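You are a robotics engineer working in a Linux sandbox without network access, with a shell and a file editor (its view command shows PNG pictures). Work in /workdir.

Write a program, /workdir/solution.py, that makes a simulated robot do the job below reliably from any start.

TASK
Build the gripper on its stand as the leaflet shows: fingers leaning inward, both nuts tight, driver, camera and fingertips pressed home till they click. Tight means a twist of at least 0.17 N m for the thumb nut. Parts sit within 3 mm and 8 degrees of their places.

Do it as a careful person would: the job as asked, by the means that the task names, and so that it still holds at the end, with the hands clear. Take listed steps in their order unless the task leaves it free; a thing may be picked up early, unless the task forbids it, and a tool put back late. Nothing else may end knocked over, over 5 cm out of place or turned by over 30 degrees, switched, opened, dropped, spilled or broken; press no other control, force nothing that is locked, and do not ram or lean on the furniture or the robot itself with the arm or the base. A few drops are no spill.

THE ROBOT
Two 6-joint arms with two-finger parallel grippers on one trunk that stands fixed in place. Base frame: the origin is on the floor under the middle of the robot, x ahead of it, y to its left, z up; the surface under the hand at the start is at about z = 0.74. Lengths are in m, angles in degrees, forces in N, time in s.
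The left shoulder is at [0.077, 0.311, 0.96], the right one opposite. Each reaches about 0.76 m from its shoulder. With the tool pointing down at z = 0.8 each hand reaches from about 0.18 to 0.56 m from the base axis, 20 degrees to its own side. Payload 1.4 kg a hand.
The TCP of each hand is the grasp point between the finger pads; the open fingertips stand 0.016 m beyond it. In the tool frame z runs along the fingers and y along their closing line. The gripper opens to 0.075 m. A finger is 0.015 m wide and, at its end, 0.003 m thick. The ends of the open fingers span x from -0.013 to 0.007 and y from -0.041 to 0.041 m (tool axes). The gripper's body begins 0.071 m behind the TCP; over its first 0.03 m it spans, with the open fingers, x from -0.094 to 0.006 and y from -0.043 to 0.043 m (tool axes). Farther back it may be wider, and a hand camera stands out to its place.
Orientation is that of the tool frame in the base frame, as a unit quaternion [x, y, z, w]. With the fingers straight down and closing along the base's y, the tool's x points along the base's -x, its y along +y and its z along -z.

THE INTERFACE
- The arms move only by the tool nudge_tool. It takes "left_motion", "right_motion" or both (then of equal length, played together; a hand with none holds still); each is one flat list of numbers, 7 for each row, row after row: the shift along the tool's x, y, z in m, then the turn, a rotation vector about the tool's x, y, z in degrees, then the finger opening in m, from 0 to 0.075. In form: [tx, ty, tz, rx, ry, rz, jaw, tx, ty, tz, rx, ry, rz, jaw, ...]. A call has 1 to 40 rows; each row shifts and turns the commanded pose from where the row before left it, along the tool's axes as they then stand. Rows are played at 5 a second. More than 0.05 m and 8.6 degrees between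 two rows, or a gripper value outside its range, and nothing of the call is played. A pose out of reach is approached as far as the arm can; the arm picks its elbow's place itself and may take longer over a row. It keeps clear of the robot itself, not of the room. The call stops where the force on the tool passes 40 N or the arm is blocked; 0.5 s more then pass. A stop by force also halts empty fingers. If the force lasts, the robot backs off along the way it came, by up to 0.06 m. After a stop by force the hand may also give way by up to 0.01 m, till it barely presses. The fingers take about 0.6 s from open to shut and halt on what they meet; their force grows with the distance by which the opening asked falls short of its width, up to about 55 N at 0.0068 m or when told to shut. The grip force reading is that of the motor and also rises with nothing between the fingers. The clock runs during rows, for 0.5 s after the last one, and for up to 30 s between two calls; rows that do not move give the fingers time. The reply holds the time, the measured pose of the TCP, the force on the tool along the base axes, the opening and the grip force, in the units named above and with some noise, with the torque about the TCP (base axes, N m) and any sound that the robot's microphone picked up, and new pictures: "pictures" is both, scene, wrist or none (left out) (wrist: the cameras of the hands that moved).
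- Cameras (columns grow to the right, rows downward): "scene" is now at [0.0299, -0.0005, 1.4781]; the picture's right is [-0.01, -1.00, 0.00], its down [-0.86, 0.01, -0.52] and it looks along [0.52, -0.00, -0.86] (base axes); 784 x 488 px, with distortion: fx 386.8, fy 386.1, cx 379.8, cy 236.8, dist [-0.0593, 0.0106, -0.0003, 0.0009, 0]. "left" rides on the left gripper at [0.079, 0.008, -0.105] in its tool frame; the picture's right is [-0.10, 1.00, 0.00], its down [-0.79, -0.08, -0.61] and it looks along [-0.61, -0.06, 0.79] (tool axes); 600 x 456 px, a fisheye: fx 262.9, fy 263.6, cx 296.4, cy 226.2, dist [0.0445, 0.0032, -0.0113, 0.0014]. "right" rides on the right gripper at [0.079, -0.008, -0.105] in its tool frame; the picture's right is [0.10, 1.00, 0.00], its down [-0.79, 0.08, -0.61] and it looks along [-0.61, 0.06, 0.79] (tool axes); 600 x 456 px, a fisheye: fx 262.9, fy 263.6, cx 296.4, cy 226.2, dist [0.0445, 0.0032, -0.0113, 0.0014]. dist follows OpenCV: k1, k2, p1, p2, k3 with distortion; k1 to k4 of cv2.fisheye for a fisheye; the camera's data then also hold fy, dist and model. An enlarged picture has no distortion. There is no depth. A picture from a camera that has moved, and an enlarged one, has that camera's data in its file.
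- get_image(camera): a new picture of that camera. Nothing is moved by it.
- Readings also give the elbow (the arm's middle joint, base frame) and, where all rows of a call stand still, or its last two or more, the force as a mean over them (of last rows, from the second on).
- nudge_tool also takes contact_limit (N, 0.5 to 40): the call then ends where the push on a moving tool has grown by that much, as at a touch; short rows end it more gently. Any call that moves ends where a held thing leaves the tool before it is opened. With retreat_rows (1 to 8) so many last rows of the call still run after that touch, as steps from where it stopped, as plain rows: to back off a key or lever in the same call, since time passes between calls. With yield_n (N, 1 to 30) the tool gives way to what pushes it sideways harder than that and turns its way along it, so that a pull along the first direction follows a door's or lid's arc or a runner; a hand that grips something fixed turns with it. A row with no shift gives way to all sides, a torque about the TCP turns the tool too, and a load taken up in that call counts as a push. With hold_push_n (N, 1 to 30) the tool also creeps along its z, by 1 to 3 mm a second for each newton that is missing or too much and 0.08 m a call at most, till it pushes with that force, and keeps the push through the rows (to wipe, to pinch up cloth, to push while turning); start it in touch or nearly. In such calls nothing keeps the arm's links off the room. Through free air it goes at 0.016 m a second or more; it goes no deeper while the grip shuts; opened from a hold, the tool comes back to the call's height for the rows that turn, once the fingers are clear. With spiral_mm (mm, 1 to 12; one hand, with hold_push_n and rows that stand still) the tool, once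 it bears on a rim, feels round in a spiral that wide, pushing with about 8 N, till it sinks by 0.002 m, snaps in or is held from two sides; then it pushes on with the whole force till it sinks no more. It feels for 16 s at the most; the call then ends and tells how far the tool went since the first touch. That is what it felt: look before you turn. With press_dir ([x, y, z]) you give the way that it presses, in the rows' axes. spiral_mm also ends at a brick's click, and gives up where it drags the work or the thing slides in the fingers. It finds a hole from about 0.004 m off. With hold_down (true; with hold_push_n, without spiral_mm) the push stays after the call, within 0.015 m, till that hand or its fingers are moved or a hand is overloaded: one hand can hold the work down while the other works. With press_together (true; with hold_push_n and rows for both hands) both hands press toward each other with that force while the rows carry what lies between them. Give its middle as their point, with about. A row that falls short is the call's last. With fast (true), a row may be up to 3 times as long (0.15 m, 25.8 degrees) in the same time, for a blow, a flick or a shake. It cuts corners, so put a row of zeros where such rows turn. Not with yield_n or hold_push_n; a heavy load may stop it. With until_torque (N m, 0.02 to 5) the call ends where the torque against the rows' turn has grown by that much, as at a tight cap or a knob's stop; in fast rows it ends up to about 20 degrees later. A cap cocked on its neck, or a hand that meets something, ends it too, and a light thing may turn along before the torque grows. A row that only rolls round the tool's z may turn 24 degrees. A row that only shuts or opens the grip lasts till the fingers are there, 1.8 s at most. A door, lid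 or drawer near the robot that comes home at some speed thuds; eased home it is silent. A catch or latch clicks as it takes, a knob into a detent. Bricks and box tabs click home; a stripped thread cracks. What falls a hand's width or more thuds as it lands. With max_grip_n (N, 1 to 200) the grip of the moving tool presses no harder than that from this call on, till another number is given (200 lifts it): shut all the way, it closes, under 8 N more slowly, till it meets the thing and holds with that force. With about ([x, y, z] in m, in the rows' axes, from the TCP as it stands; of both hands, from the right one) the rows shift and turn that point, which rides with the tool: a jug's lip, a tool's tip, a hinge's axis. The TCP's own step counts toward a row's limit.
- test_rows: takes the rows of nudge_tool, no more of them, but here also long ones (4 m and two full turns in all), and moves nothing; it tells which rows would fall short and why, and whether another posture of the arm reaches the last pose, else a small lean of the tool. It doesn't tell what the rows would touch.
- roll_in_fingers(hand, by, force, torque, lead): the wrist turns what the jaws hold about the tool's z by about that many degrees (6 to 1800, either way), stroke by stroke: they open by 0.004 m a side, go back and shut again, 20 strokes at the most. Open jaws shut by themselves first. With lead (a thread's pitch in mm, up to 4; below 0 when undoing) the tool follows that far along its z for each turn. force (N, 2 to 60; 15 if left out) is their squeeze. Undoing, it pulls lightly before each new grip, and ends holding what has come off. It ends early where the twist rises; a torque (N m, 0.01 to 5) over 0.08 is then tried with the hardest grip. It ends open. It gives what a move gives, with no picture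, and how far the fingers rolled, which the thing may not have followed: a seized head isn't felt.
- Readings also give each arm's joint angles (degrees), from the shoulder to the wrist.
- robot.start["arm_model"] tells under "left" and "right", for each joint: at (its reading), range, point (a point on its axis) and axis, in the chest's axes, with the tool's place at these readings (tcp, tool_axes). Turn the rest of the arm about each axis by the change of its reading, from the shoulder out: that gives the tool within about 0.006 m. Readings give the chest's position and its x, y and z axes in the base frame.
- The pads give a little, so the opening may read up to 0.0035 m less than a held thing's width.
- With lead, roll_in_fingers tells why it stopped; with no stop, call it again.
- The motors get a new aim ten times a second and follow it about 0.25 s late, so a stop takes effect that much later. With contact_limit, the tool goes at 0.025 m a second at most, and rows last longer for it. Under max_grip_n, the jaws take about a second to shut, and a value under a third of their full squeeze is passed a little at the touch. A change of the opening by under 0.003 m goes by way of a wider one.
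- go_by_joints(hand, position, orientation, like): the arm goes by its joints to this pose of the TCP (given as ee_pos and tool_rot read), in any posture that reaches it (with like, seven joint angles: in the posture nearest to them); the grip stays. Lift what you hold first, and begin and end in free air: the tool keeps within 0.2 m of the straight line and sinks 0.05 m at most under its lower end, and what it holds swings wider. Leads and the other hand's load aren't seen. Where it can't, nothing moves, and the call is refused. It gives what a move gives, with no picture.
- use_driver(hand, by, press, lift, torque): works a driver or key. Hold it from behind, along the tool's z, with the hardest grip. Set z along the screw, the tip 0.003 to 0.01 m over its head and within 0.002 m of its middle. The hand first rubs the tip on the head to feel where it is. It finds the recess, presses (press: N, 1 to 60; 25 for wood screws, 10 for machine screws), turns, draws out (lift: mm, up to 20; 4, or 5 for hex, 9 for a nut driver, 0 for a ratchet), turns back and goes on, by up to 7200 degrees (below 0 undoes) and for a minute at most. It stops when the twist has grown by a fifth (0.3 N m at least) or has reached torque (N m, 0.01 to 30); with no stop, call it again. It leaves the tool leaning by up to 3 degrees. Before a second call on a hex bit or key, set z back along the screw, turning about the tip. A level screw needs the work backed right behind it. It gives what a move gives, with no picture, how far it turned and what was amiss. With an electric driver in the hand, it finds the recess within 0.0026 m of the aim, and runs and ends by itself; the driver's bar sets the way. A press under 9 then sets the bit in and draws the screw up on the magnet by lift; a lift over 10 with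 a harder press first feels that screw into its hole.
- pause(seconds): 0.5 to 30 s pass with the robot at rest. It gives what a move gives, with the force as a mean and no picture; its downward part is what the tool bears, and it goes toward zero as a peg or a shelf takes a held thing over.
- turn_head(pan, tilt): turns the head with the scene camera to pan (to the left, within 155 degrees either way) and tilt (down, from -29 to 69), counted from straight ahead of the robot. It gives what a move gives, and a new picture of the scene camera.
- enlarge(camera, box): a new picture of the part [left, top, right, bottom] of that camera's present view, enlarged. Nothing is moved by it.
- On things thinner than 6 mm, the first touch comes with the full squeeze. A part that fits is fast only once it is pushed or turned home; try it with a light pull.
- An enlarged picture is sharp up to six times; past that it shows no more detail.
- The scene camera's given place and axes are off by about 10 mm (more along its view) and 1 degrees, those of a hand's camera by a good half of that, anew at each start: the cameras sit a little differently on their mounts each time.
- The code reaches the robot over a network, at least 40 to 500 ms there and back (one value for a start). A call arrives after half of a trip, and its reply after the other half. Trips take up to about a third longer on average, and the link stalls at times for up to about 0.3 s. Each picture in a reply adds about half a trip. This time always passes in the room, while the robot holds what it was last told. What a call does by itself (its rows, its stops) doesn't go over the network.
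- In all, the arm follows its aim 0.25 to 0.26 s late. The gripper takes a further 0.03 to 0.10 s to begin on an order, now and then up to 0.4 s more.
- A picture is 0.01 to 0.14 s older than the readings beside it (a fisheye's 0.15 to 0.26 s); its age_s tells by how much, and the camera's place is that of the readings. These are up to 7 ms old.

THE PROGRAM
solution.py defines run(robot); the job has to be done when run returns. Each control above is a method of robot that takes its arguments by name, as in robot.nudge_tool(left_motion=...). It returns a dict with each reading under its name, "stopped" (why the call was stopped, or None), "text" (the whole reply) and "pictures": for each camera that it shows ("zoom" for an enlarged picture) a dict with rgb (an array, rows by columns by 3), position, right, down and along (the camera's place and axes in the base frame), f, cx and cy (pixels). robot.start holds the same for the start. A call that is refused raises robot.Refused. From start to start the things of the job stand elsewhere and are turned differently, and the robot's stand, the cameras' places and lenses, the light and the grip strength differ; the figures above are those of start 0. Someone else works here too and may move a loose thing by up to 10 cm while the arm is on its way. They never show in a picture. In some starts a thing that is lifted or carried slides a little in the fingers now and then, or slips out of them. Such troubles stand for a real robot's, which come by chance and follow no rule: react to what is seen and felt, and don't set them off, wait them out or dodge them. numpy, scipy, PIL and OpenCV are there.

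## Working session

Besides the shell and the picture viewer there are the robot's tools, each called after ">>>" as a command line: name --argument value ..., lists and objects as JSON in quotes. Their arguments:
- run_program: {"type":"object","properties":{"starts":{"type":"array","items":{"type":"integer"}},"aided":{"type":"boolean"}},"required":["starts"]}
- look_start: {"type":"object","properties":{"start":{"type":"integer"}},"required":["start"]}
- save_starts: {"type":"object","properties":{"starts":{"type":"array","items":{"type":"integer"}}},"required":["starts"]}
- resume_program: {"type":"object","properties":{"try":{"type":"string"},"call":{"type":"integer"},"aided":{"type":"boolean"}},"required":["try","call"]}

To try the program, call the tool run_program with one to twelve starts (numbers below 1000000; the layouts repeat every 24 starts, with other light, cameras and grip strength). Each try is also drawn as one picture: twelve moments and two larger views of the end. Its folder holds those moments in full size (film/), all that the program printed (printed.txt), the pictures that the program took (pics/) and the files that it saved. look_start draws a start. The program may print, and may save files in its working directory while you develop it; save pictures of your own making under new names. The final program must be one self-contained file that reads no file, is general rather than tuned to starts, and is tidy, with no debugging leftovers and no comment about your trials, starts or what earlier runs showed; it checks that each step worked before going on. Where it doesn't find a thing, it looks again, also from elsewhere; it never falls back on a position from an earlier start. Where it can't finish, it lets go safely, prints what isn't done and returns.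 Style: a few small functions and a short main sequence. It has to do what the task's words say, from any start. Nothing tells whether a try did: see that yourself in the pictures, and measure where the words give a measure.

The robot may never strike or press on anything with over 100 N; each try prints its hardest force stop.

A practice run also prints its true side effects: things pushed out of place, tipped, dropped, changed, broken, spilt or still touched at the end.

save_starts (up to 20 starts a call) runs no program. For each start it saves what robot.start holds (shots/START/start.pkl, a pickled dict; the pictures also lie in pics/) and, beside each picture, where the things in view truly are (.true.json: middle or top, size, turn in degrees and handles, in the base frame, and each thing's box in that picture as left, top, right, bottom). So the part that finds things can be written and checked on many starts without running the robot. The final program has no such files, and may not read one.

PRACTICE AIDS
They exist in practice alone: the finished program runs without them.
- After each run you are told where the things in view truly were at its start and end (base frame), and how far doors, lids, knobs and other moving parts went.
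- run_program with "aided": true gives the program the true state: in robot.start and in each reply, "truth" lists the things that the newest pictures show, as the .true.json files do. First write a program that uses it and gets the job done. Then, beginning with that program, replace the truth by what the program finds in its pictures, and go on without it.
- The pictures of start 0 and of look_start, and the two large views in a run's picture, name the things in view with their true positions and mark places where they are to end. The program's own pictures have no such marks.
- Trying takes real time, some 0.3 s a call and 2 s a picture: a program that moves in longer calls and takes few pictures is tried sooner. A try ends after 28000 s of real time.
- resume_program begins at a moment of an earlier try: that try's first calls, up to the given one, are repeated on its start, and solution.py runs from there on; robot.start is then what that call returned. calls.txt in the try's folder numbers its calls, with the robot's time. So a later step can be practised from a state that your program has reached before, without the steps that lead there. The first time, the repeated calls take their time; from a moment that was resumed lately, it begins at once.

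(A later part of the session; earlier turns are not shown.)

View /workdir/tmp/m.png

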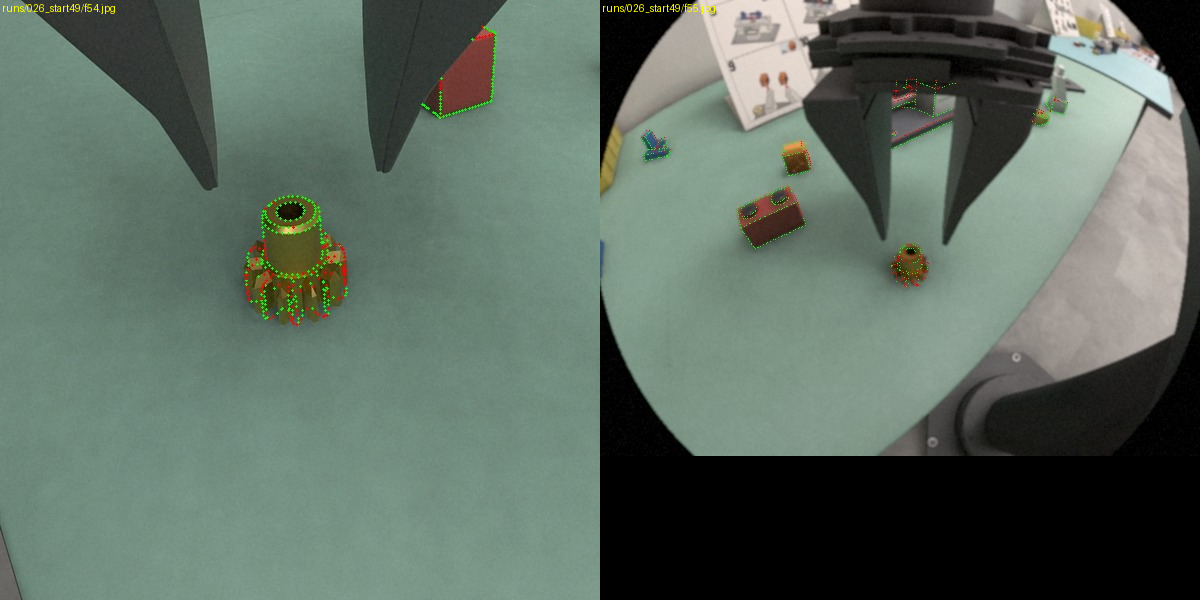

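```bash
cd /workdir && wc -l src/*.py && cat mk.sh && cat src/a_geo.py src/b_body.py src/c_models.py
```

```text
   127 src/a_geo.py
   127 src/b_body.py
    93 src/c_models.py
   218 src/d_view.py
   152 src/e_find.py
   207 src/f_arm.py
   189 src/g_plan.py
   340 src/h_bench.py
   426 src/i_work.py
    70 src/y_dev.py
   159 src/z_main.py
  2108 total
#!/bin/bash
cd /workdir
if [ "$1" = final ]; then cat $(ls src/[a-z]_*.py | grep -v y_dev) | grep -v '#DEV$' > solution.py; else cat src/[a-z]_*.py > solution.py; fi
python -c "import ast;ast.parse(open('solution.py').read())"; wc -l solution.py
"""Builds the rack-and-pinion gripper on its stand, in the order of the leaflet."""
import re

import cv2
import numpy as np
from scipy.spatial import ConvexHull
from scipy.spatial.transform import Rotation

# ---------------------------------------------------------------- poses

TABLE_Z = 0.74
HANDS = ("left", "right")
EX, EY, EZ = np.eye(3)


def rot(vector):
    """Rotation matrix of a rotation vector in radians."""
    return cv2.Rodrigues(np.asarray(vector, float))[0]


def rotvec(matrix):
    return Rotation.from_matrix(matrix[:3, :3]).as_rotvec()


def pose(position=(0, 0, 0), matrix=np.eye(3)):
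    out = np.eye(4)
    out[:3, :3], out[:3, 3] = matrix, position
    return out


def flat(x, y, z, yaw=0.0):
    """An upright pose, its yaw in degrees."""
    return pose((x, y, z), rot(EZ * np.radians(yaw)))


def inv(frame):
    return pose(-frame[:3, :3].T @ frame[:3, 3], frame[:3, :3].T)


def apply(frame, points):
    return np.asarray(points, float) @ frame[:3, :3].T + frame[:3, 3]


def shifted(frame, by):
    return pose(frame[:3, 3] + by, frame[:3, :3])


def yaw_of(frame):
    return np.degrees(np.arctan2(frame[1, 0] - frame[0, 1], frame[0, 0] + frame[1, 1]))


def tilt_of(frame):
    return np.degrees(np.arccos(np.clip(frame[2, 2], -1, 1)))


def wrap(angle, period=360.0):
    return (angle + period / 2) % period - period / 2


def norm(vector):
    return float(np.linalg.norm(vector))


def unit(vector):
    return vector / np.maximum(np.linalg.norm(vector, axis=-1, keepdims=True), 1e-12)


def apart(a, b):
    """Distance (m) and angle (degrees) between two poses."""
    return norm(a[:3, 3] - b[:3, 3]), np.degrees(norm(rotvec(inv(a) @ b)))


def between(a, b, share):
    return pose(a[:3, 3] + share * (b[:3, 3] - a[:3, 3]), a[:3, :3] @ rot(share * rotvec(inv(a) @ b)))


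# ---------------------------------------------------------------- arm kinematics

ARM_BASE = {"left": np.array([0.06, 0.3, 0.96]), "right": np.array([0.06, -0.3, 0.96])}
SHOULDER, UPPER_ARM, FOREARM, WRIST = 0.02, 0.264, (0.245, 0.06), 0.074
TOOL_IN_WRIST = pose((0.1663, 0, -0.044), np.array([[0, 0, 1], [0, 1, 0], [-1, 0, 0.0]]))
JOINT_LOW = np.radians([-148, -88, -76, -88, -88, -118])
JOINT_HIGH = np.radians([148, 118, 85, 88, 88, 118])
ELBOW_WEIGHT = 0.21  # A nearly straight elbow is weak and unsteady, so its bend counts for little as room.


def joints_of(reply, hand):
    """The six joint angles in radians, signed alike for both arms."""
    a = np.radians(reply[hand + "_joint angles"])
    side = 1 if hand == "right" else -1
    return np.array([side * a[0], a[1], a[3] - np.pi / 2, a[4], side * (np.pi / 2 - a[5]), side * a[6]])


def within_limits(q):
    return np.clip(q, JOINT_LOW + np.radians((0, 0, 7, 0, 0, 0)), JOINT_HIGH)


def links(hand, q):
    """The frames of the six links and of the tool."""
    steps = (((0, 0, 0), EZ), ((SHOULDER, 0, 0), EY), ((0, 0, UPPER_ARM), EY),
             ((FOREARM[0], 0, FOREARM[1]), EY), ((WRIST, 0, 0), EZ), ((0, 0, 0), EX))
    frames = [pose(ARM_BASE[hand])]
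    for (offset, axis), angle in zip(steps, q):
        frames.append(frames[-1] @ pose(offset, rot(axis * angle)))
    return frames[1:] + [frames[-1] @ TOOL_IN_WRIST]


def solve_joints(hand, tools, offsets=0.0):
    """Joint readings for tool poses (..., 4, 4), and the least room left to any limit in degrees."""
    wrist = np.asarray(tools) @ inv(TOOL_IN_WRIST)
    at = wrist[..., :3, 3] - ARM_BASE[hand]
    q1 = np.arctan2(at[..., 1], at[..., 0])
    c, s = np.cos(q1)[..., None], np.sin(q1)[..., None]
    out, side = c * wrist[..., 0, :3] + s * wrist[..., 1, :3], c * wrist[..., 1, :3] - s * wrist[..., 0, :3]
    pitch = np.arctan2(-wrist[..., 2, 0], out[..., 0])
    q5 = np.arcsin(np.clip(side[..., 0], -1, 1))
    q6 = np.arctan2(-side[..., 2], side[..., 1])
    r = np.hypot(at[..., 0], at[..., 1]) - SHOULDER - WRIST * np.cos(pitch)
    z = at[..., 2] + WRIST * np.sin(pitch)
    forearm = np.hypot(*FOREARM)
    cosine = (r * r + z * z - UPPER_ARM ** 2 - forearm ** 2) / (2 * UPPER_ARM * forearm)
    bend = np.arccos(np.clip(cosine, -1, 1))
    q2 = np.arctan2(r, z) - np.arctan2(forearm * np.sin(bend), UPPER_ARM + forearm * np.cos(bend))
    q3 = bend - np.arctan2(*FOREARM)
    q = np.stack([q1, q2, q3, pitch - q2 - q3, q5, q6], -1) - offsets
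    room = np.degrees(np.minimum((q - JOINT_LOW) * (1, 1, ELBOW_WEIGHT, 1, 1, 1), JOINT_HIGH - q).min(-1))
    return q, np.where(cosine > 1, np.minimum(room, 100 * (1 - cosine)), room)


# ---------------------------------------------------------------- solid shapes

MM = 0.001
SKIN = 0.15 * MM


class Solid:
    """A convex piece of a body, or with hole=True a piece cut out of it. Corners are in mm."""

    def __init__(self, corners, bevel=0.0, hole=False, drawn=True):
        self.corners = np.asarray(corners, float) * MM
        self.bevel, self.hole, self.drawn = bevel * MM, hole, drawn
        hull = ConvexHull(self.corners)
        self.planes = np.unique(hull.equations.round(7), axis=0)
        edges = {}
        for face, (triangle, neighbours) in enumerate(zip(hull.simplices, hull.neighbors)):
            for corner, other in zip(triangle, neighbours):
                normals = hull.equations[[face, other], :3]
                if normals[0] @ normals[1] < 0.9995:
                    edges[tuple(sorted(set(triangle) - {corner}))] = normals
        self.edges = [(*self.corners[list(ends)], *edges[ends]) for ends in sorted(edges)]
        self.middle = (self.corners.min(0) + self.corners.max(0)) / 2
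        self.radius = np.linalg.norm(self.corners - self.middle, axis=1).max() + SKIN

    def depth(self, points):
        """How far the points lie outside (positive) or inside (negative)."""
        return (points @ self.planes[:, :3].T + self.planes[:, 3]).max(-1)

    def crossing(self, points, rays):
        """The distances at which rays from the points enter and leave."""
        height = points @ self.planes[:, :3].T + self.planes[:, 3] + (-SKIN if self.hole else SKIN)
        slope = rays @ self.planes[:, :3].T + 1e-12
        at = -height / slope
        return np.where(slope < 0, at, -np.inf).max(1), np.where(slope > 0, at, np.inf).min(1)


def square(x0, x1, y0, y1, z):
    return [(x, y, z) for x in (x0, x1) for y in (y0, y1)]


def box(x, y, length, width, z0, z1, taper=0.0, **style):
    a, b = length / 2, width / 2
    return Solid(square(x - a, x + a, y - b, y + b, z0)
                 + square(x - a + taper, x + a - taper, y - b + taper, y + b - taper, z1), **style)


def rod(x, y, radius, z0, z1, taper=0.0, **style):
    angles = np.linspace(0, 2 * np.pi, 32 if radius > 9.3 else 16, endpoint=False)
    return Solid([(x + r * np.cos(a), y + r * np.sin(a), z)
                  for r, z in ((radius, z0), (radius - taper, z1)) for a in angles], **style)


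class Body:
    """A rigid thing made of solids, with points along the edges that a picture can show."""

    def __init__(self, solids, step=1.3):
        self.filled = [s for s in solids if not s.hole]
        self.holes = [s for s in solids if s.hole]
        self.corners = np.vstack([s.corners for s in self.filled])
        self.middle = (self.corners.min(0) + self.corners.max(0)) / 2
        self.radius = np.linalg.norm(self.corners - self.middle, axis=1).max()
        rows = []
        for solid in (s for s in solids if s.drawn):
            for a, b, first, second in solid.edges:
                count = max(1, int(norm(b - a) / (step * MM) + 0.437))
                for share in (np.arange(count) + 0.5) / count:
                    rows.append([*(a + share * (b - a)), *unit(b - a), *first, *second, solid.bevel, solid.hole])
        rows = np.array(rows).reshape(-1, 14)
        smooth = (rows[:, 6:9] * rows[:, 9:12]).sum(1) > 0.9
        keep = self.true_edges(rows[:, :3], rows[:, 3:6], rows[:, 6:9], smooth) & ~(smooth & (rows[:, 13] > 0))
        self.points, self.along, self.first, self.second = np.split(rows[keep, :12], 4, axis=1)
        self.bevel, self.smooth = rows[keep, 12:13], smooth[keep]
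        probes = np.vstack([np.linspace(a, b, 2 + int(norm(b - a) / (0.08 * self.radius)))
                            for solid in self.filled for a, b, _, _ in solid.edges])
        self.probes = probes[np.unique(probes // (2.5 * MM), axis=0, return_index=True)[1]]

    def depth(self, points):
        depth = np.min([s.depth(points) for s in self.filled], axis=0)
        for hole in self.holes:
            depth = np.maximum(depth, -hole.depth(points))
        return depth

    def gap(self, points, enough):
        """The least distance of the points from this body, or enough if it is more."""
        for solid in self.filled:
            near = points[((points - solid.middle) ** 2).sum(1) < (solid.radius + max(enough, 0)) ** 2]
            if len(near):
                enough = min(enough, solid.depth(near).min())
        return enough

    def true_edges(self, points, along, normal, smooth):
        """Leaves out the seams between solids, where the surface runs on flat."""
        angles = (np.arange(24)[:, None, None] + 0.5) * np.pi / 12
        ring = points + 0.05 * MM * (np.cos(angles) * normal + np.sin(angles) * np.cross(along, normal))
        inside = (self.depth(ring) < 0).sum(0)
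        return (inside > 0) & (inside < 23) & (smooth | (inside != 12))

    def hides(self, points, eye):
        """Which of the points this body hides from the eye, all in its own frame."""
        rays = unit(eye - points)
        length = np.linalg.norm(eye - points, axis=1)
        hidden = np.zeros(len(points), bool)
        near = np.flatnonzero(np.linalg.norm(np.cross(self.middle - points, rays), axis=1) < self.radius)
        for solid in self.filled if len(near) else ():
            to_middle = solid.middle - points[near]
            miss = (to_middle ** 2).sum(1) - (to_middle * rays[near]).sum(1) ** 2
            some = near[(miss < solid.radius ** 2) & ~hidden[near]]
            enter, leave = solid.crossing(points[some], rays[some])
            enter, leave = np.maximum(enter, 0), np.minimum(leave, length[some])
            some, enter, leave = some[enter < leave], enter[enter < leave], leave[enter < leave]
            for opens, shuts in 2 * [hole.crossing(points[some], rays[some]) for hole in self.holes]:
                enter = np.where((opens <= enter) & (enter < shuts), shuts, enter)
            hidden[some[enter < leave]] = True
        return hidden

    def edges_from(self, eye):
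        """The edge points that face the eye: their numbers, and their places on the rounded edges."""
        sight = unit(eye - self.points)
        a, b = (self.first * sight).sum(1, keepdims=True), (self.second * sight).sum(1, keepdims=True)
        outline = a * b < 0
        numbers = np.flatnonzero(outline[:, 0] | ~self.smooth)
        both = self.first + self.second
        outward = unit(np.where(outline, abs(b) * self.first + abs(a) * self.second, both))
        inward = both / np.maximum(1 + (self.first * self.second).sum(1, keepdims=True), 0.3)
        return numbers, (self.points + self.bevel * (outward - inward))[numbers]
# ---------------------------------------------------------------- the kit (mm, from the middle of each underside)

SIDES = (1, -1)


def socket(x, y, length, width, z0, z1):
    return [box(x, y, length + 5.9, width + 5.9, z0, z1), box(x, y, length, width, z0, z1 - 1, hole=True),
            box(x, y, length, width, z1 - 1, z1, -0.95, hole=True)]


def pin(x, radius, z0, z1):
    return [rod(x, 0, radius, z0, z1 - 1), rod(x, 0, radius, z1 - 1, z1, 0.9)]


def stand_solids():
    solids = [box(0, -10, 190, 120, 0, 9.7, bevel=1.7), rod(0, 0, 40, 9.7, 18),
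              box(0, 0, 150.3, 56.4, 18, 25.6, bevel=1.4), rod(0, 0, 20, 25.6, 38),
              rod(0, 0, 16.5, 25.6, 36.4, hole=True), rod(0, 0, 16.5, 36.4, 38, -1.45, hole=True),
              box(0, -46, 52, 29.6, 9.7, 44, bevel=1.4),
              *socket(-37, 0, 16.85, 40.7, 25.6, 34.9), *socket(0, -46, 44.8, 22.8, 44, 52.9)]
    for s in SIDES:
        solids += [box(s * 66.5, 0, 17.1, 30.2, 25.6, 70.1, bevel=1.4), *pin(s * 66, 2.9, 70.1, 105.9)]
        solids += [rod(s * 84, y, 3.9, 9.7, 11.1) for y in (-59, 39)]
    return solids


def pinion_solids():
    tooth = [(r, s * w, z) for r, w in ((7, 1.34), (9.92, 1.34), (11.8, 0.52)) for s in SIDES for z in (0, 7.4)]
    tooth += [(7, 0, 9.65), (10.6, 0, 9.65)]
    return [rod(0, 0, 7.7, 0, 9.6), *pin(0, 6.55, 9.6, 22), rod(0, 0, 3.24, 0, 22, hole=True),
            *(Solid(apply(flat(0, 0, 0, 18 + 36 * k), tooth)) for k in range(10))]


def slider_solids():
    tooth = np.array([(s * w, y, z) for y, w in ((12.42, 2.22), (8.15, 0.68)) for s in SIDES for z in (2, 9.87)])
    return [box(0, 0, 18, 40.7, 0, 9.87, bevel=0.7), box(0, 0, 12, 16, 9.87, 33.5), box(0, 0, 12, 16, 33.5, 35, 1.5),
            box(-28, 16.385, 38, 7.93, 0, 9.87, bevel=0.7),
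            *(Solid(tooth - EX * (13.06 + 2 * np.pi * k)) for k in range(6))]


def finger_solids():
    return [box(0, 0, 22, 26, 0, 19.6), Solid(square(-8.9, 10.95, -10.9, 10.9, 19.6) + square(-19, -5, -10, 10, 54)),
            box(-12, 0, 8, 14, 54, 66), box(-12, 0, 8, 14, 66, 67.5, 1)]


BODY = {kind: Body(solids) for kind, solids in {
    "stand": stand_solids(),
    "leaflet": [Solid(square(-212.5, 212.5, 0, 1, 1) + square(-212.5, 212.5, 147, 148, 266)),
                Solid(square(-205, 205, 3, 187, 0) + square(-205, 205, 146, 147, 260), drawn=False)],
    "driver": [box(0, 0, 16.1, 40, 0, 28, bevel=1.3), *(box(0, y, 13.8, 1.9, 28, 32.8) for y in range(-15, 16, 6))],
    "motor": [rod(0, 0, 16, 0, 25.9), rod(0, 0, 15.93, 25.9, 43.7), *pin(0, 5.95, 43.7, 48), *pin(0, 3, 48, 64)],
    "channel": [box(0, 0, 150, 55.7, 0, 15.6, bevel=0.66), box(0, 0, 112.3, 42.2, 5.1, 15.6, hole=True),
                *(rod(x, 0, r, 0, 15.6, hole=True) for x, r in ((-66, 3.55), (0, 6.6), (66, 3.55)))],
    "pinion": pinion_solids(),
    "slider": slider_solids(),
    "cover": [box(0, 0, 150, 56, 0, 7.9), *(box(s * 36.5, 0, 30.9, 17.4, 0, 7.9, hole=True) for s in SIDES),
              *(rod(x, 0, r, 0, 7.9, hole=True) for x, r in ((-66, 3.4), (0, 7.2), (66, 3.4)))],
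    "nut": [rod(0, 0, 7.1, 0, 4.3), rod(0, 0, 11.85, 4.3, 14, bevel=0.6), rod(0, 0, 3.2, 0, 14, hole=True)],
    "finger": finger_solids(),
    "fingertip": [box(0, 0, 15, 21, 0, 21.9), box(0, 0, 15, 21, 21.9, 25.9, 2.5)],
    "camera": [box(0, 0, 44, 22, 0, 25.9, bevel=1.65), *(rod(s * 12, 0, 6.5, 25.9, 28.7) for s in SIDES)],
}.items()}

# The turn in degrees after which a part looks the same; 0 for a round part.
PERIOD = {"stand": 360, "leaflet": 360, "driver": 180, "motor": 0, "channel": 180, "pinion": 36, "slider": 360,
          "cover": 180, "nut": 0, "finger": 360, "fingertip": 180, "camera": 180}


def symmetries(kind):
    return [flat(0, 0, 0, yaw) for yaw in range(0, 360, PERIOD[kind] or 15)]


def jaw_body(side):
    """One finger of the robot, in the tool frame with the grip shut."""
    cuts = [[(front, side * inner, z), (front, side * thick, z), (back, side * inner, z), (back, side * thin, z)]
            for z, front, back, inner, thick, thin in
            ((12.7, 5.5, -4.9, -0.1, 2.8, 2.8), (-14.3, 6.5, -27.6, 0.4, 7.0, 4.0),
             (-54.7, 8.5, -58.5, 1.8, 21.3, 14.8), (-67.8, 9.2, -75.0, 2.4, 21.0, 14.8))]
    return Body([Solid(cuts[k] + cuts[k + 1], drawn=k < 2) for k in range(3)], step=1.0)


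JAWS = [jaw_body(side) for side in SIDES]
PALM = Body([box(-44, 0, 100, 96, -102, -70), rod(-44, 0, 34, -200, -102)], step=50)
LENS = Body([box(82, 0, 28, 42, -124, -94), box(40, 0, 90, 30, -128, -108)], step=50)
OUTERMOST = MM * np.array([(x, s * y, z) for x, y, z in ((96, 21, -94), (6, 48, -70), (-94, 48, -70)) for s in SIDES])
PLATFORM = Body([box(41, 0, 234, 820, 700, 895), rod(-40, 0, 30, 895, 1450)], step=500)


def hand_scene(tool, opening, traced=False):
    jaws = [(jaw, tool @ pose(EY * side * opening / 2), traced) for jaw, side in zip(JAWS, SIDES)]
    return jaws + [(PALM, tool, False)]
```

```bash
cd /workdir && cat src/d_view.py src/e_find.py
```

```text
# ---------------------------------------------------------------- pictures and fitting shapes to them

class View:
    """One picture with its lens."""

    def __init__(self, picture):
        self.rgb = np.asarray(picture["rgb"])
        self.height, self.width = self.rgb.shape[:2]
        self.model, self.dist = picture.get("model"), picture.get("dist")
        self.focal = np.array([picture["f"], picture.get("fy", picture["f"])])
        self.centre = np.array([picture["cx"], picture["cy"]]) - 0.5
        axes = np.array([picture["right"], picture["down"], picture["along"]]).T
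        self.told = pose(picture["position"], Rotation.from_matrix(axes).as_matrix())
        self.tone = cv2.GaussianBlur(100 * np.log(self.rgb.astype(np.float32) + 40), (0, 0), 0.7)
        self.grains = {}

    def project(self, points):
        """Pixels of points given in the camera's frame."""
        points = np.asarray(points, float)
        if self.model == "fisheye":
            off = np.maximum(np.hypot(points[..., :1], points[..., 1:2]), 1e-9)
            angle = np.arctan2(off, points[..., 2:])
            bent = 1 + sum(k * np.minimum(angle, 1.4) ** (2 * i + 2) for i, k in enumerate(self.dist))
            return points[..., :2] / off * angle * bent * self.focal + self.centre
        at = points[..., :2] / np.maximum(points[..., 2:], 1e-3)
        if self.model == "radial":
            k1, k2, p1, p2, k3 = self.dist
            x, y = at[..., :1], at[..., 1:]
            r2 = np.minimum(x * x + y * y, 2.5)
            at = at * (1 + k1 * r2 + k2 * r2 ** 2 + k3 * r2 ** 3) + np.concatenate(
                [2 * p1 * x * y + p2 * (r2 + 2 * x * x), p1 * (r2 + 2 * y * y) + 2 * p2 * x * y], -1)
        return at * self.focal + self.centre

    def shows(self, pixels, border=4):
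        inside = (pixels > border).all(-1) & (pixels < np.array([self.width, self.height]) - 1 - border).all(-1)
        if self.model == "fisheye":
            inside &= np.linalg.norm(pixels - self.centre, axis=-1) < 1.13 * self.focal[0] - border
        return inside

    def cover(self, scene):
        """A mask of the pixels that the bodies of a scene cover."""
        mask = np.zeros((self.height, self.width), np.uint8)
        for body, frame, _ in scene:
            for solid in body.filled:
                corners = apply(frame, solid.corners)
                if corners[:, 2].min() > 0.005:
                    cv2.fillConvexPoly(mask, cv2.convexHull((8 * self.project(corners)).astype(np.int32)), 1, shift=3)
        return mask

    def grain(self, shrink):
        """The direction and sureness of the edge at each pixel of the shrunk picture."""
        if shrink not in self.grains:
            small = cv2.resize(self.tone, None, fx=1 / shrink, fy=1 / shrink, interpolation=cv2.INTER_AREA)
            dx, dy = (cv2.Sobel(small, cv2.CV_32F, *order) / 8 for order in ((1, 0), (0, 1)))
            xx, yy, xy = (dx * dx).sum(2), (dy * dy).sum(2), (dx * dy).sum(2)
            size = np.sqrt(xx + yy) + 1e-6
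            self.grains[shrink] = np.dstack([xx - yy, 2 * xy]) / (size * (size + 6))[..., None]
        return self.grains[shrink]


def sample(image, pixels):
    at = np.ascontiguousarray(pixels, np.float32).reshape(len(pixels), -1, 2)
    out = cv2.remap(image, at, None, cv2.INTER_LINEAR, borderMode=cv2.BORDER_REPLICATE)
    return out.reshape(pixels.shape[:-1] + image.shape[2:])


class Trace:
    """The edges that one view should show. A scene is a list of (body, pose in the camera, traced)."""

    def __init__(self, view, scene):
        self.view, self.pieces = view, []
        for index, (body, frame, traced) in enumerate(scene):
            if not traced:
                continue
            numbers, points = body.edges_from(inv(frame)[:3, 3])
            sharp = apply(frame, body.points[numbers])
            pixels = view.project(sharp)
            stride = view.project(sharp + body.along[numbers] @ frame[:3, :3].T * MM) - pixels
            cell = np.column_stack([pixels // 2.5, np.arctan2(*stride.T) % np.pi // 0.8])
            scale = view.focal[0] * MM / np.linalg.norm(sharp, axis=1)
            seen = np.flatnonzero(view.shows(pixels) & (sharp[:, 2] > 0.01)
                                  & (np.linalg.norm(stride, axis=1) > 0.2 * scale))
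            for other, there, _ in scene:
                seen = seen[~other.hides(apply(inv(there), sharp[seen]), inv(there)[:3, 3])]
            seen = seen[np.unique(cell[seen], axis=0, return_index=True)[1]]
            self.pieces.append((index, numbers[seen], points[seen], body.along[numbers[seen]]))
        self.owner = np.concatenate([np.full(len(p[1]), p[0]) for p in self.pieces])

    def points(self, scene, slide=0.0):
        return np.vstack([apply(scene[index][1], points + slide * along) for index, _, points, along in self.pieces])

    def pixels(self, scene, slide=0.0):
        return self.view.project(self.points(scene, slide))

    def aim(self, scene):
        self.origin = self.pixels(scene)
        self.tangent = unit(self.pixels(scene, 0.1 * MM) - self.origin)
        self.normal = self.tangent[:, ::-1] * (1, -1)

    def search(self, scene, reach):
        """Lists the strongest steps in tone across each edge, within reach (pixels)."""
        self.aim(scene)
        stride = max(0.5, reach / 14)
        across = np.arange(-reach - 1.5, reach + 1.6, stride)
        spots = (self.origin[:, None, None] + across[:, None, None] * self.normal[:, None, None]
                 + np.array([-1.5, 0, 1.5])[:, None] * self.tangent[:, None, None])
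        profile = sample(self.view.tone, spots).mean(2)
        step = np.linalg.norm(profile[:, 2:] - profile[:, :-2], axis=2) / (2 * stride)
        before, here, after = step[:, :-2], step[:, 1:-1], step[:, 2:]
        strength = np.where((here > before) & (here >= after) & (here > 1.6), here, 0)
        place = across[2:-2] + stride * (after - before) / np.maximum(2 * (2 * here - before - after), 1e-6)
        best = np.argsort(-strength, axis=1)[:, :4]
        self.strength = np.take_along_axis(strength, best, 1)
        self.place = np.where(self.strength > 0, np.take_along_axis(place, best, 1), 1e3)

    def moved(self, scene):
        return ((self.pixels(scene) - self.origin) * self.normal).sum(1)

    def match(self, scene, spread):
        """For each edge point: how far off its likeliest step lies, and the trust in that step."""
        off = self.place - self.moved(scene)[:, None]
        trust = self.strength / (self.strength + 4) * np.exp(-0.5 * np.minimum(off / spread, 30) ** 2)
        best = trust.argmax(1)[:, None]
        return np.take_along_axis(off, best, 1)[:, 0], np.take_along_axis(trust, best, 1)[:, 0]

    def agreement(self, pixels, some, shrink):
        """How well the picture's edges run like some of ours, for each of many sets of their pixels."""
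        nx, ny = self.normal[some].T
        found = sample(self.view.grain(shrink), (pixels + 0.5) / shrink - 0.5)
        return np.einsum("nsk,nk->s", found, np.column_stack([nx * nx - ny * ny, 2 * nx * ny])) / len(nx)

    def scores(self, scene, shifts):
        """The agreement for each of these shifts of the camera."""
        self.aim(scene)
        some = slice(None, None, max(1, len(self.origin) // 100))
        return self.agreement(self.view.project(self.points(scene)[some, None] - shifts), some, 2)

    def best_shift(self, scene, reach):
        """The shift in the picture, within reach (pixels), at which the edges fit best, and how well."""
        self.aim(scene)
        shrink = max(1, round(reach / 13))
        some = slice(None, None, max(1, len(self.origin) // 250))
        span = shrink * np.arange(-int(reach / shrink), int(reach / shrink) + 1)
        shifts = np.stack(np.meshgrid(span, span), -1).reshape(-1, 2)
        score = self.agreement(self.origin[some, None] + shifts, some, shrink)
        return shifts[score.argmax()], float(score.max())


class Fit:
    """Finds the numbers x for which the scenes of layout(x), one for each view, fit the pictures.

    doubt is how far each number may be from zero; reach is how far off (pixels) the edges may lie at first,
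    after a search by plain shifts of up to sweep pixels."""

    def __init__(self, views, layout, doubt, reach=6.0, sweep=0.0, start=None):
        self.views, self.layout, self.doubt = views, layout, np.asarray(doubt, float)
        self.x = np.zeros(len(doubt)) if start is None else np.array(start, float)
        self.quality, self.support, self.spread = 0.0, -np.inf, np.diag(self.doubt ** 2)
        if not self.retrace():
            return
        if sweep:
            shifts = [t.best_shift(s, sweep)[0] for t, s in zip(self.traces, layout(self.x))]
            for _ in range(2):
                self.improve([(t.normal @ by - t.moved(s), np.full(len(t.normal), 2 / len(t.normal)))
                              for t, s, by in zip(self.traces, layout(self.x), shifts)], max(1.0, sweep / 16))
            if not self.retrace():
                return
        while reach > 2.5:
            self.settle(reach, 2)
            reach *= 0.6
        if self.retrace():
            self.settle(2.5, 3)
            self.settle(1.8, 4)
            agree = np.concatenate([abs(t.match(s, 0.8)[0]) < 0.8 for t, s in zip(self.traces, layout(self.x))])
            self.quality, self.support = agree.sum() / max(len(agree), 40), (agree - 0.45).sum()

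    def retrace(self):
        self.traces = [Trace(view, scene) for view, scene in zip(self.views, self.layout(self.x))]
        return all(len(trace.owner) >= 8 for trace in self.traces)

    def settle(self, reach, rounds):
        for trace, scene in zip(self.traces, self.layout(self.x)):
            trace.search(scene, reach)
        for _ in range(rounds):
            self.improve([t.match(s, reach / 2.5) for t, s in zip(self.traces, self.layout(self.x))], reach / 1.5)

    def improve(self, matches, noise):
        def moved(x):
            return np.concatenate([t.moved(s) for t, s in zip(self.traces, self.layout(x))])

        here = moved(self.x)
        slopes = np.column_stack([(moved(self.x + 1e-3 * step) - here) * 1e3 for step in np.diag(self.doubt)])
        off, trust = (np.concatenate(column) for column in zip(*matches))
        weighted = slopes.T * trust / noise ** 2
        spread = np.linalg.inv(weighted @ slopes + np.eye(len(self.x)))
        self.x = self.x + self.doubt * (spread @ (weighted @ off - self.x / self.doubt))
        self.spread = spread * np.outer(self.doubt, self.doubt)


def nudged(frame, x, about=(0, 0, 0)):
    """The frame shifted by x[:3] and turned by x[3:6] about a point, all in its own axes."""
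    return frame @ pose(np.add(about, x[:3]), rot(x[3:6])) @ pose(np.negative(about))


def fit_part(view, body, place, hiding, doubt, sweep=0.0, start=None):
    """Fits one body, whose pose in the camera is place(x), looking up to sweep (mm) aside.

    One more number takes up errors in the body's size, which would else be taken for distance."""
    middle = apply(place(np.zeros(len(doubt))), body.middle)
    scale = view.focal[0] * MM / norm(middle)
    return Fit([view], lambda x: [[(body, shifted(place(x), middle * x[-1]), True)] + hiding],
               [*doubt, 0.15 * MM / body.radius], max(4, (0.8 + sweep / 12) * scale), sweep * scale, start and (*start, 0))


def best_of(fits):
    return max(fits, key=lambda fit: fit.quality)


# ---------------------------------------------------------------- finding things on the mat

DEG = np.radians(1)
CELL = 2.5 * MM
GROUND = np.dstack(np.broadcast_arrays(np.arange(-0.1, 1, CELL)[:, None], np.arange(-1, 1, CELL), TABLE_Z))

# Against the mat: lightness, red less green and blue less green (logarithms), and the patch's area in mm2.
LOOKS = {"stand": (-0.2, 0.23, 0.1, 23000), "channel": (0.16, 0.24, 0.11, 8400), "cover": (-0.6, 0.2, 0.1, 8000),
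         "slider": (-0.38, -0.16, 0.43, 2000), "camera": (-0.44, 0.65, 0.04, 2000),
         "fingertip": (-0.22, 0.5, -0.31, 1000), "nut": (-0.3, 0.3, -0.37, 770), "pinion": (-0.55, 0.24, -0.36, 670),
         "finger": (0.17, 0.21, 0.07, 1460), "motor": (-0.2, 0.21, 0.03, 1050), "driver": (-0.65, -0.27, -0.16, 650)}


def cells_of(points):
    return ((points - GROUND[0, 0])[:, :2] / CELL).round().astype(np.int32)


class Thing:
    """A thing on the bench. A part is loose until it is built in, and doubtful while it may lie otherwise than it seems."""

    def __init__(self, kind, frame, doubtful=False):
        self.kind, self.body, self.frame, self.doubtful = kind, BODY[kind], frame, doubtful
        self.loose, self.stays_in_reach = kind not in ("stand", "leaflet"), False

    @property
    def middle(self):
        return apply(self.frame, self.body.middle)

    @property
    def corners(self):
        return apply(self.frame, self.body.corners)

    @property
    def on_mat(self):
        return self.corners[:, 2].min() < TABLE_Z + 0.005

    @property
    def toppled(self):
        return self.on_mat and tilt_of(self.frame) > 20


def scene_of(things, camera, traced=True):
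    back = inv(camera)
    return [(thing.body, back @ thing.frame, traced) for thing in things]


class TopView:
    """A picture laid flat on the table, as colours relative to the mat."""

    def __init__(self, view, camera):
        self.view, self.camera = view, camera
        points = apply(inv(camera), GROUND)
        self.pixels = view.project(points)
        seen = view.shows(self.pixels) & (points[..., 2] > 0)
        tone = cv2.GaussianBlur(np.log(sample(view.rgb, self.pixels).astype(np.float32) + 12), (0, 0), 0.6)
        hue = tone[..., ::2] - tone[..., 1:2]
        green = seen & (hue[..., 0] < -0.15) & (hue[..., 1] < 0.12) & (np.hypot(*GROUND.T[:2]).T < 0.7)
        self.mat = seen & (np.linalg.norm(hue - (np.median(hue[green], 0) if green.any() else 9), axis=2) < 0.1)
        weight = cv2.erode(self.mat.astype(np.uint8), np.ones((5, 5)))
        tone -= cv2.blur(tone * weight[..., None], (51, 51)) / (cv2.blur(1.0 * weight, (51, 51))[..., None] + 1e-6)
        self.colour = np.dstack([tone.mean(2), tone[..., ::2] - tone[..., 1:2]])
        self.inside = np.zeros_like(weight)
        wide = cv2.findNonZero(cv2.morphologyEx(weight, cv2.MORPH_OPEN, np.ones((9, 9))))
        if wide is not None:
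            cv2.fillConvexPoly(self.inside, cv2.convexHull(wide), 1)
        self.inside = seen & (self.inside > 0)

    def spots(self, kind, known):
        """Where the middle of such a part may be, the likeliest first, leaving out the known scene."""
        *colour, area = LOOKS[kind]
        way = unit(np.array(colour[1:]))
        along, across = self.colour[..., 1:] @ way, self.colour[..., 1:] @ (way[1], -way[0])
        taken = sample(cv2.dilate(self.view.cover(known), np.ones((3, 3))), self.pixels) > 0
        mask = (self.inside & ~taken & (along > 0.13) & (abs(across) < 0.05 + 0.35 * along)).astype(np.float32)
        size = 0.45 * np.sqrt(area) * MM / CELL
        near = cv2.GaussianBlur(mask, (0, 0), size)
        peak = near - cv2.GaussianBlur(near, (0, 0), 1.7 * size)
        tops = np.argwhere((peak > 0.1) & (peak == cv2.dilate(peak, np.ones((int(2 * size) * 2 + 1,) * 2))))
        mean = cv2.GaussianBlur(self.colour * mask[..., None], (0, 0), size)
        found, eye = [], self.camera[:3, 3]
        height = BODY[kind].middle[2] * (1.25 if kind == "motor" else 0.7)  # The motor's sides mirror the mat.
        for at in map(tuple, tops):
            odd = norm([*((mean[at] / near[at] - colour) / (0.2, 0.1, 0.08)), np.log(peak[at] / 0.35) / 0.25])
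            found.append((odd, GROUND[at] + (eye - GROUND[at]) * height / (eye[2] - TABLE_Z)))
        return [spot for odd, spot in sorted(found, key=lambda item: item[0]) if odd < 5.5]


def slid(frame, x):
    """The frame shifted by x[:3] and turned by x[3] about the vertical."""
    return pose(frame[:3, 3] + x[:3], rot(EZ * x[3]) @ frame[:3, :3])


def dragged(frame, to):
    """The frame shifted and turned toward another, but only as it can on a level ground."""
    return slid(frame, (*(to - frame)[:2, 3], 0, rotvec(to @ inv(frame))[2]))


def resting(body, turn=np.eye(3)):
    """The pose of a body that is turned so, with its middle over the origin and its lowest corner on the ground."""
    return pose(-np.r_[(turn @ body.middle)[:2], (body.corners @ turn[2]).min()], turn)


def toppled_rests(kind):
    """The poses other than upright in which a part is likely to come to rest."""
    body, ups = BODY[kind], [EZ]
    cloud = np.random.default_rng(0).uniform(body.corners.min(0), body.corners.max(0), (20000, 3))
    weight, planes = cloud[body.depth(cloud) < 0].mean(0), ConvexHull(body.corners).equations
    heights = -planes @ (*weight, 1)
    for down, height in zip(planes[:, :3], heights):
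        steady = (planes @ (*(weight + height * down), 1)).max() < 0.01 * MM and height < 2.6 * heights.min()
        if steady and all(apply(turn, up) @ down > -0.94 for up in ups for turn in symmetries(kind)):
            ups.append(-down)
    return [resting(body, rot(unit(np.cross(up, EZ) + 1e-6 * EX) * np.arccos(max(up[2], -1)))) for up in ups[1:]]


def recognise(view, camera, kind, spot, known, rest=None, yaws=None):
    """The best fit of such a part, lying near the spot, to the picture. Its pose is the fit's frame."""
    body, back = BODY[kind], inv(camera)
    sweep = view.focal[0] / norm(spot - camera[:3, 3]) * (0.006 + 0.3 * body.radius)
    hiding = [(other, frame, False) for other, frame, _ in known]

    def promise(frame):
        scene = [(body, back @ frame, True)]
        trace = Trace(view, scene)
        return trace.best_shift(scene, sweep)[1] if len(trace.owner) > 20 else -1

    def fitted(frame):
        fit = Fit([view], lambda x: [[(body, back @ slid(frame, x), True)] + hiding],
                  [0.02, 0.02, 0.001, 0.2], max(5, sweep / 4), sweep)
        sight = frame[:3, 3] - camera[:3, 3]
        fit.frame = shifted(slid(frame, fit.x), -sight * fit.x[2] / sight[2])
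        return fit

    frames = [flat(*spot[:2], TABLE_Z, yaw) @ (resting(body) if rest is None else rest)
              for yaw in yaws or range(0, PERIOD[kind] or 1, 4 if kind in ("channel", "cover") else 10)]
    return best_of(map(fitted, sorted(frames, key=promise)[-4:]))


def recognise_fallen(view, camera, kind, spot, known):
    """Like recognise, for a part that may have toppled. The cover is the same either way up."""
    fits = [recognise(view, camera, kind, spot, known, rest, range(first, first + 90, 10))
            for rest in toppled_rests(kind) if kind != "cover" for first in range(0, 360, 90)]
    return max([recognise(view, camera, kind, spot, known)] + fits, key=lambda fit: fit.support)


def level(camera, frame):
    """The camera's pose, changed as little as it takes to make a thing that it saw stand flat on the table."""
    axis = np.cross(frame[:3, 2], EZ)
    turned = pose(camera[:3, 3], rot(axis) @ camera[:3, :3])
    return shifted(turned, EZ * (TABLE_Z - (turned @ inv(camera) @ frame)[2, 3]))
```

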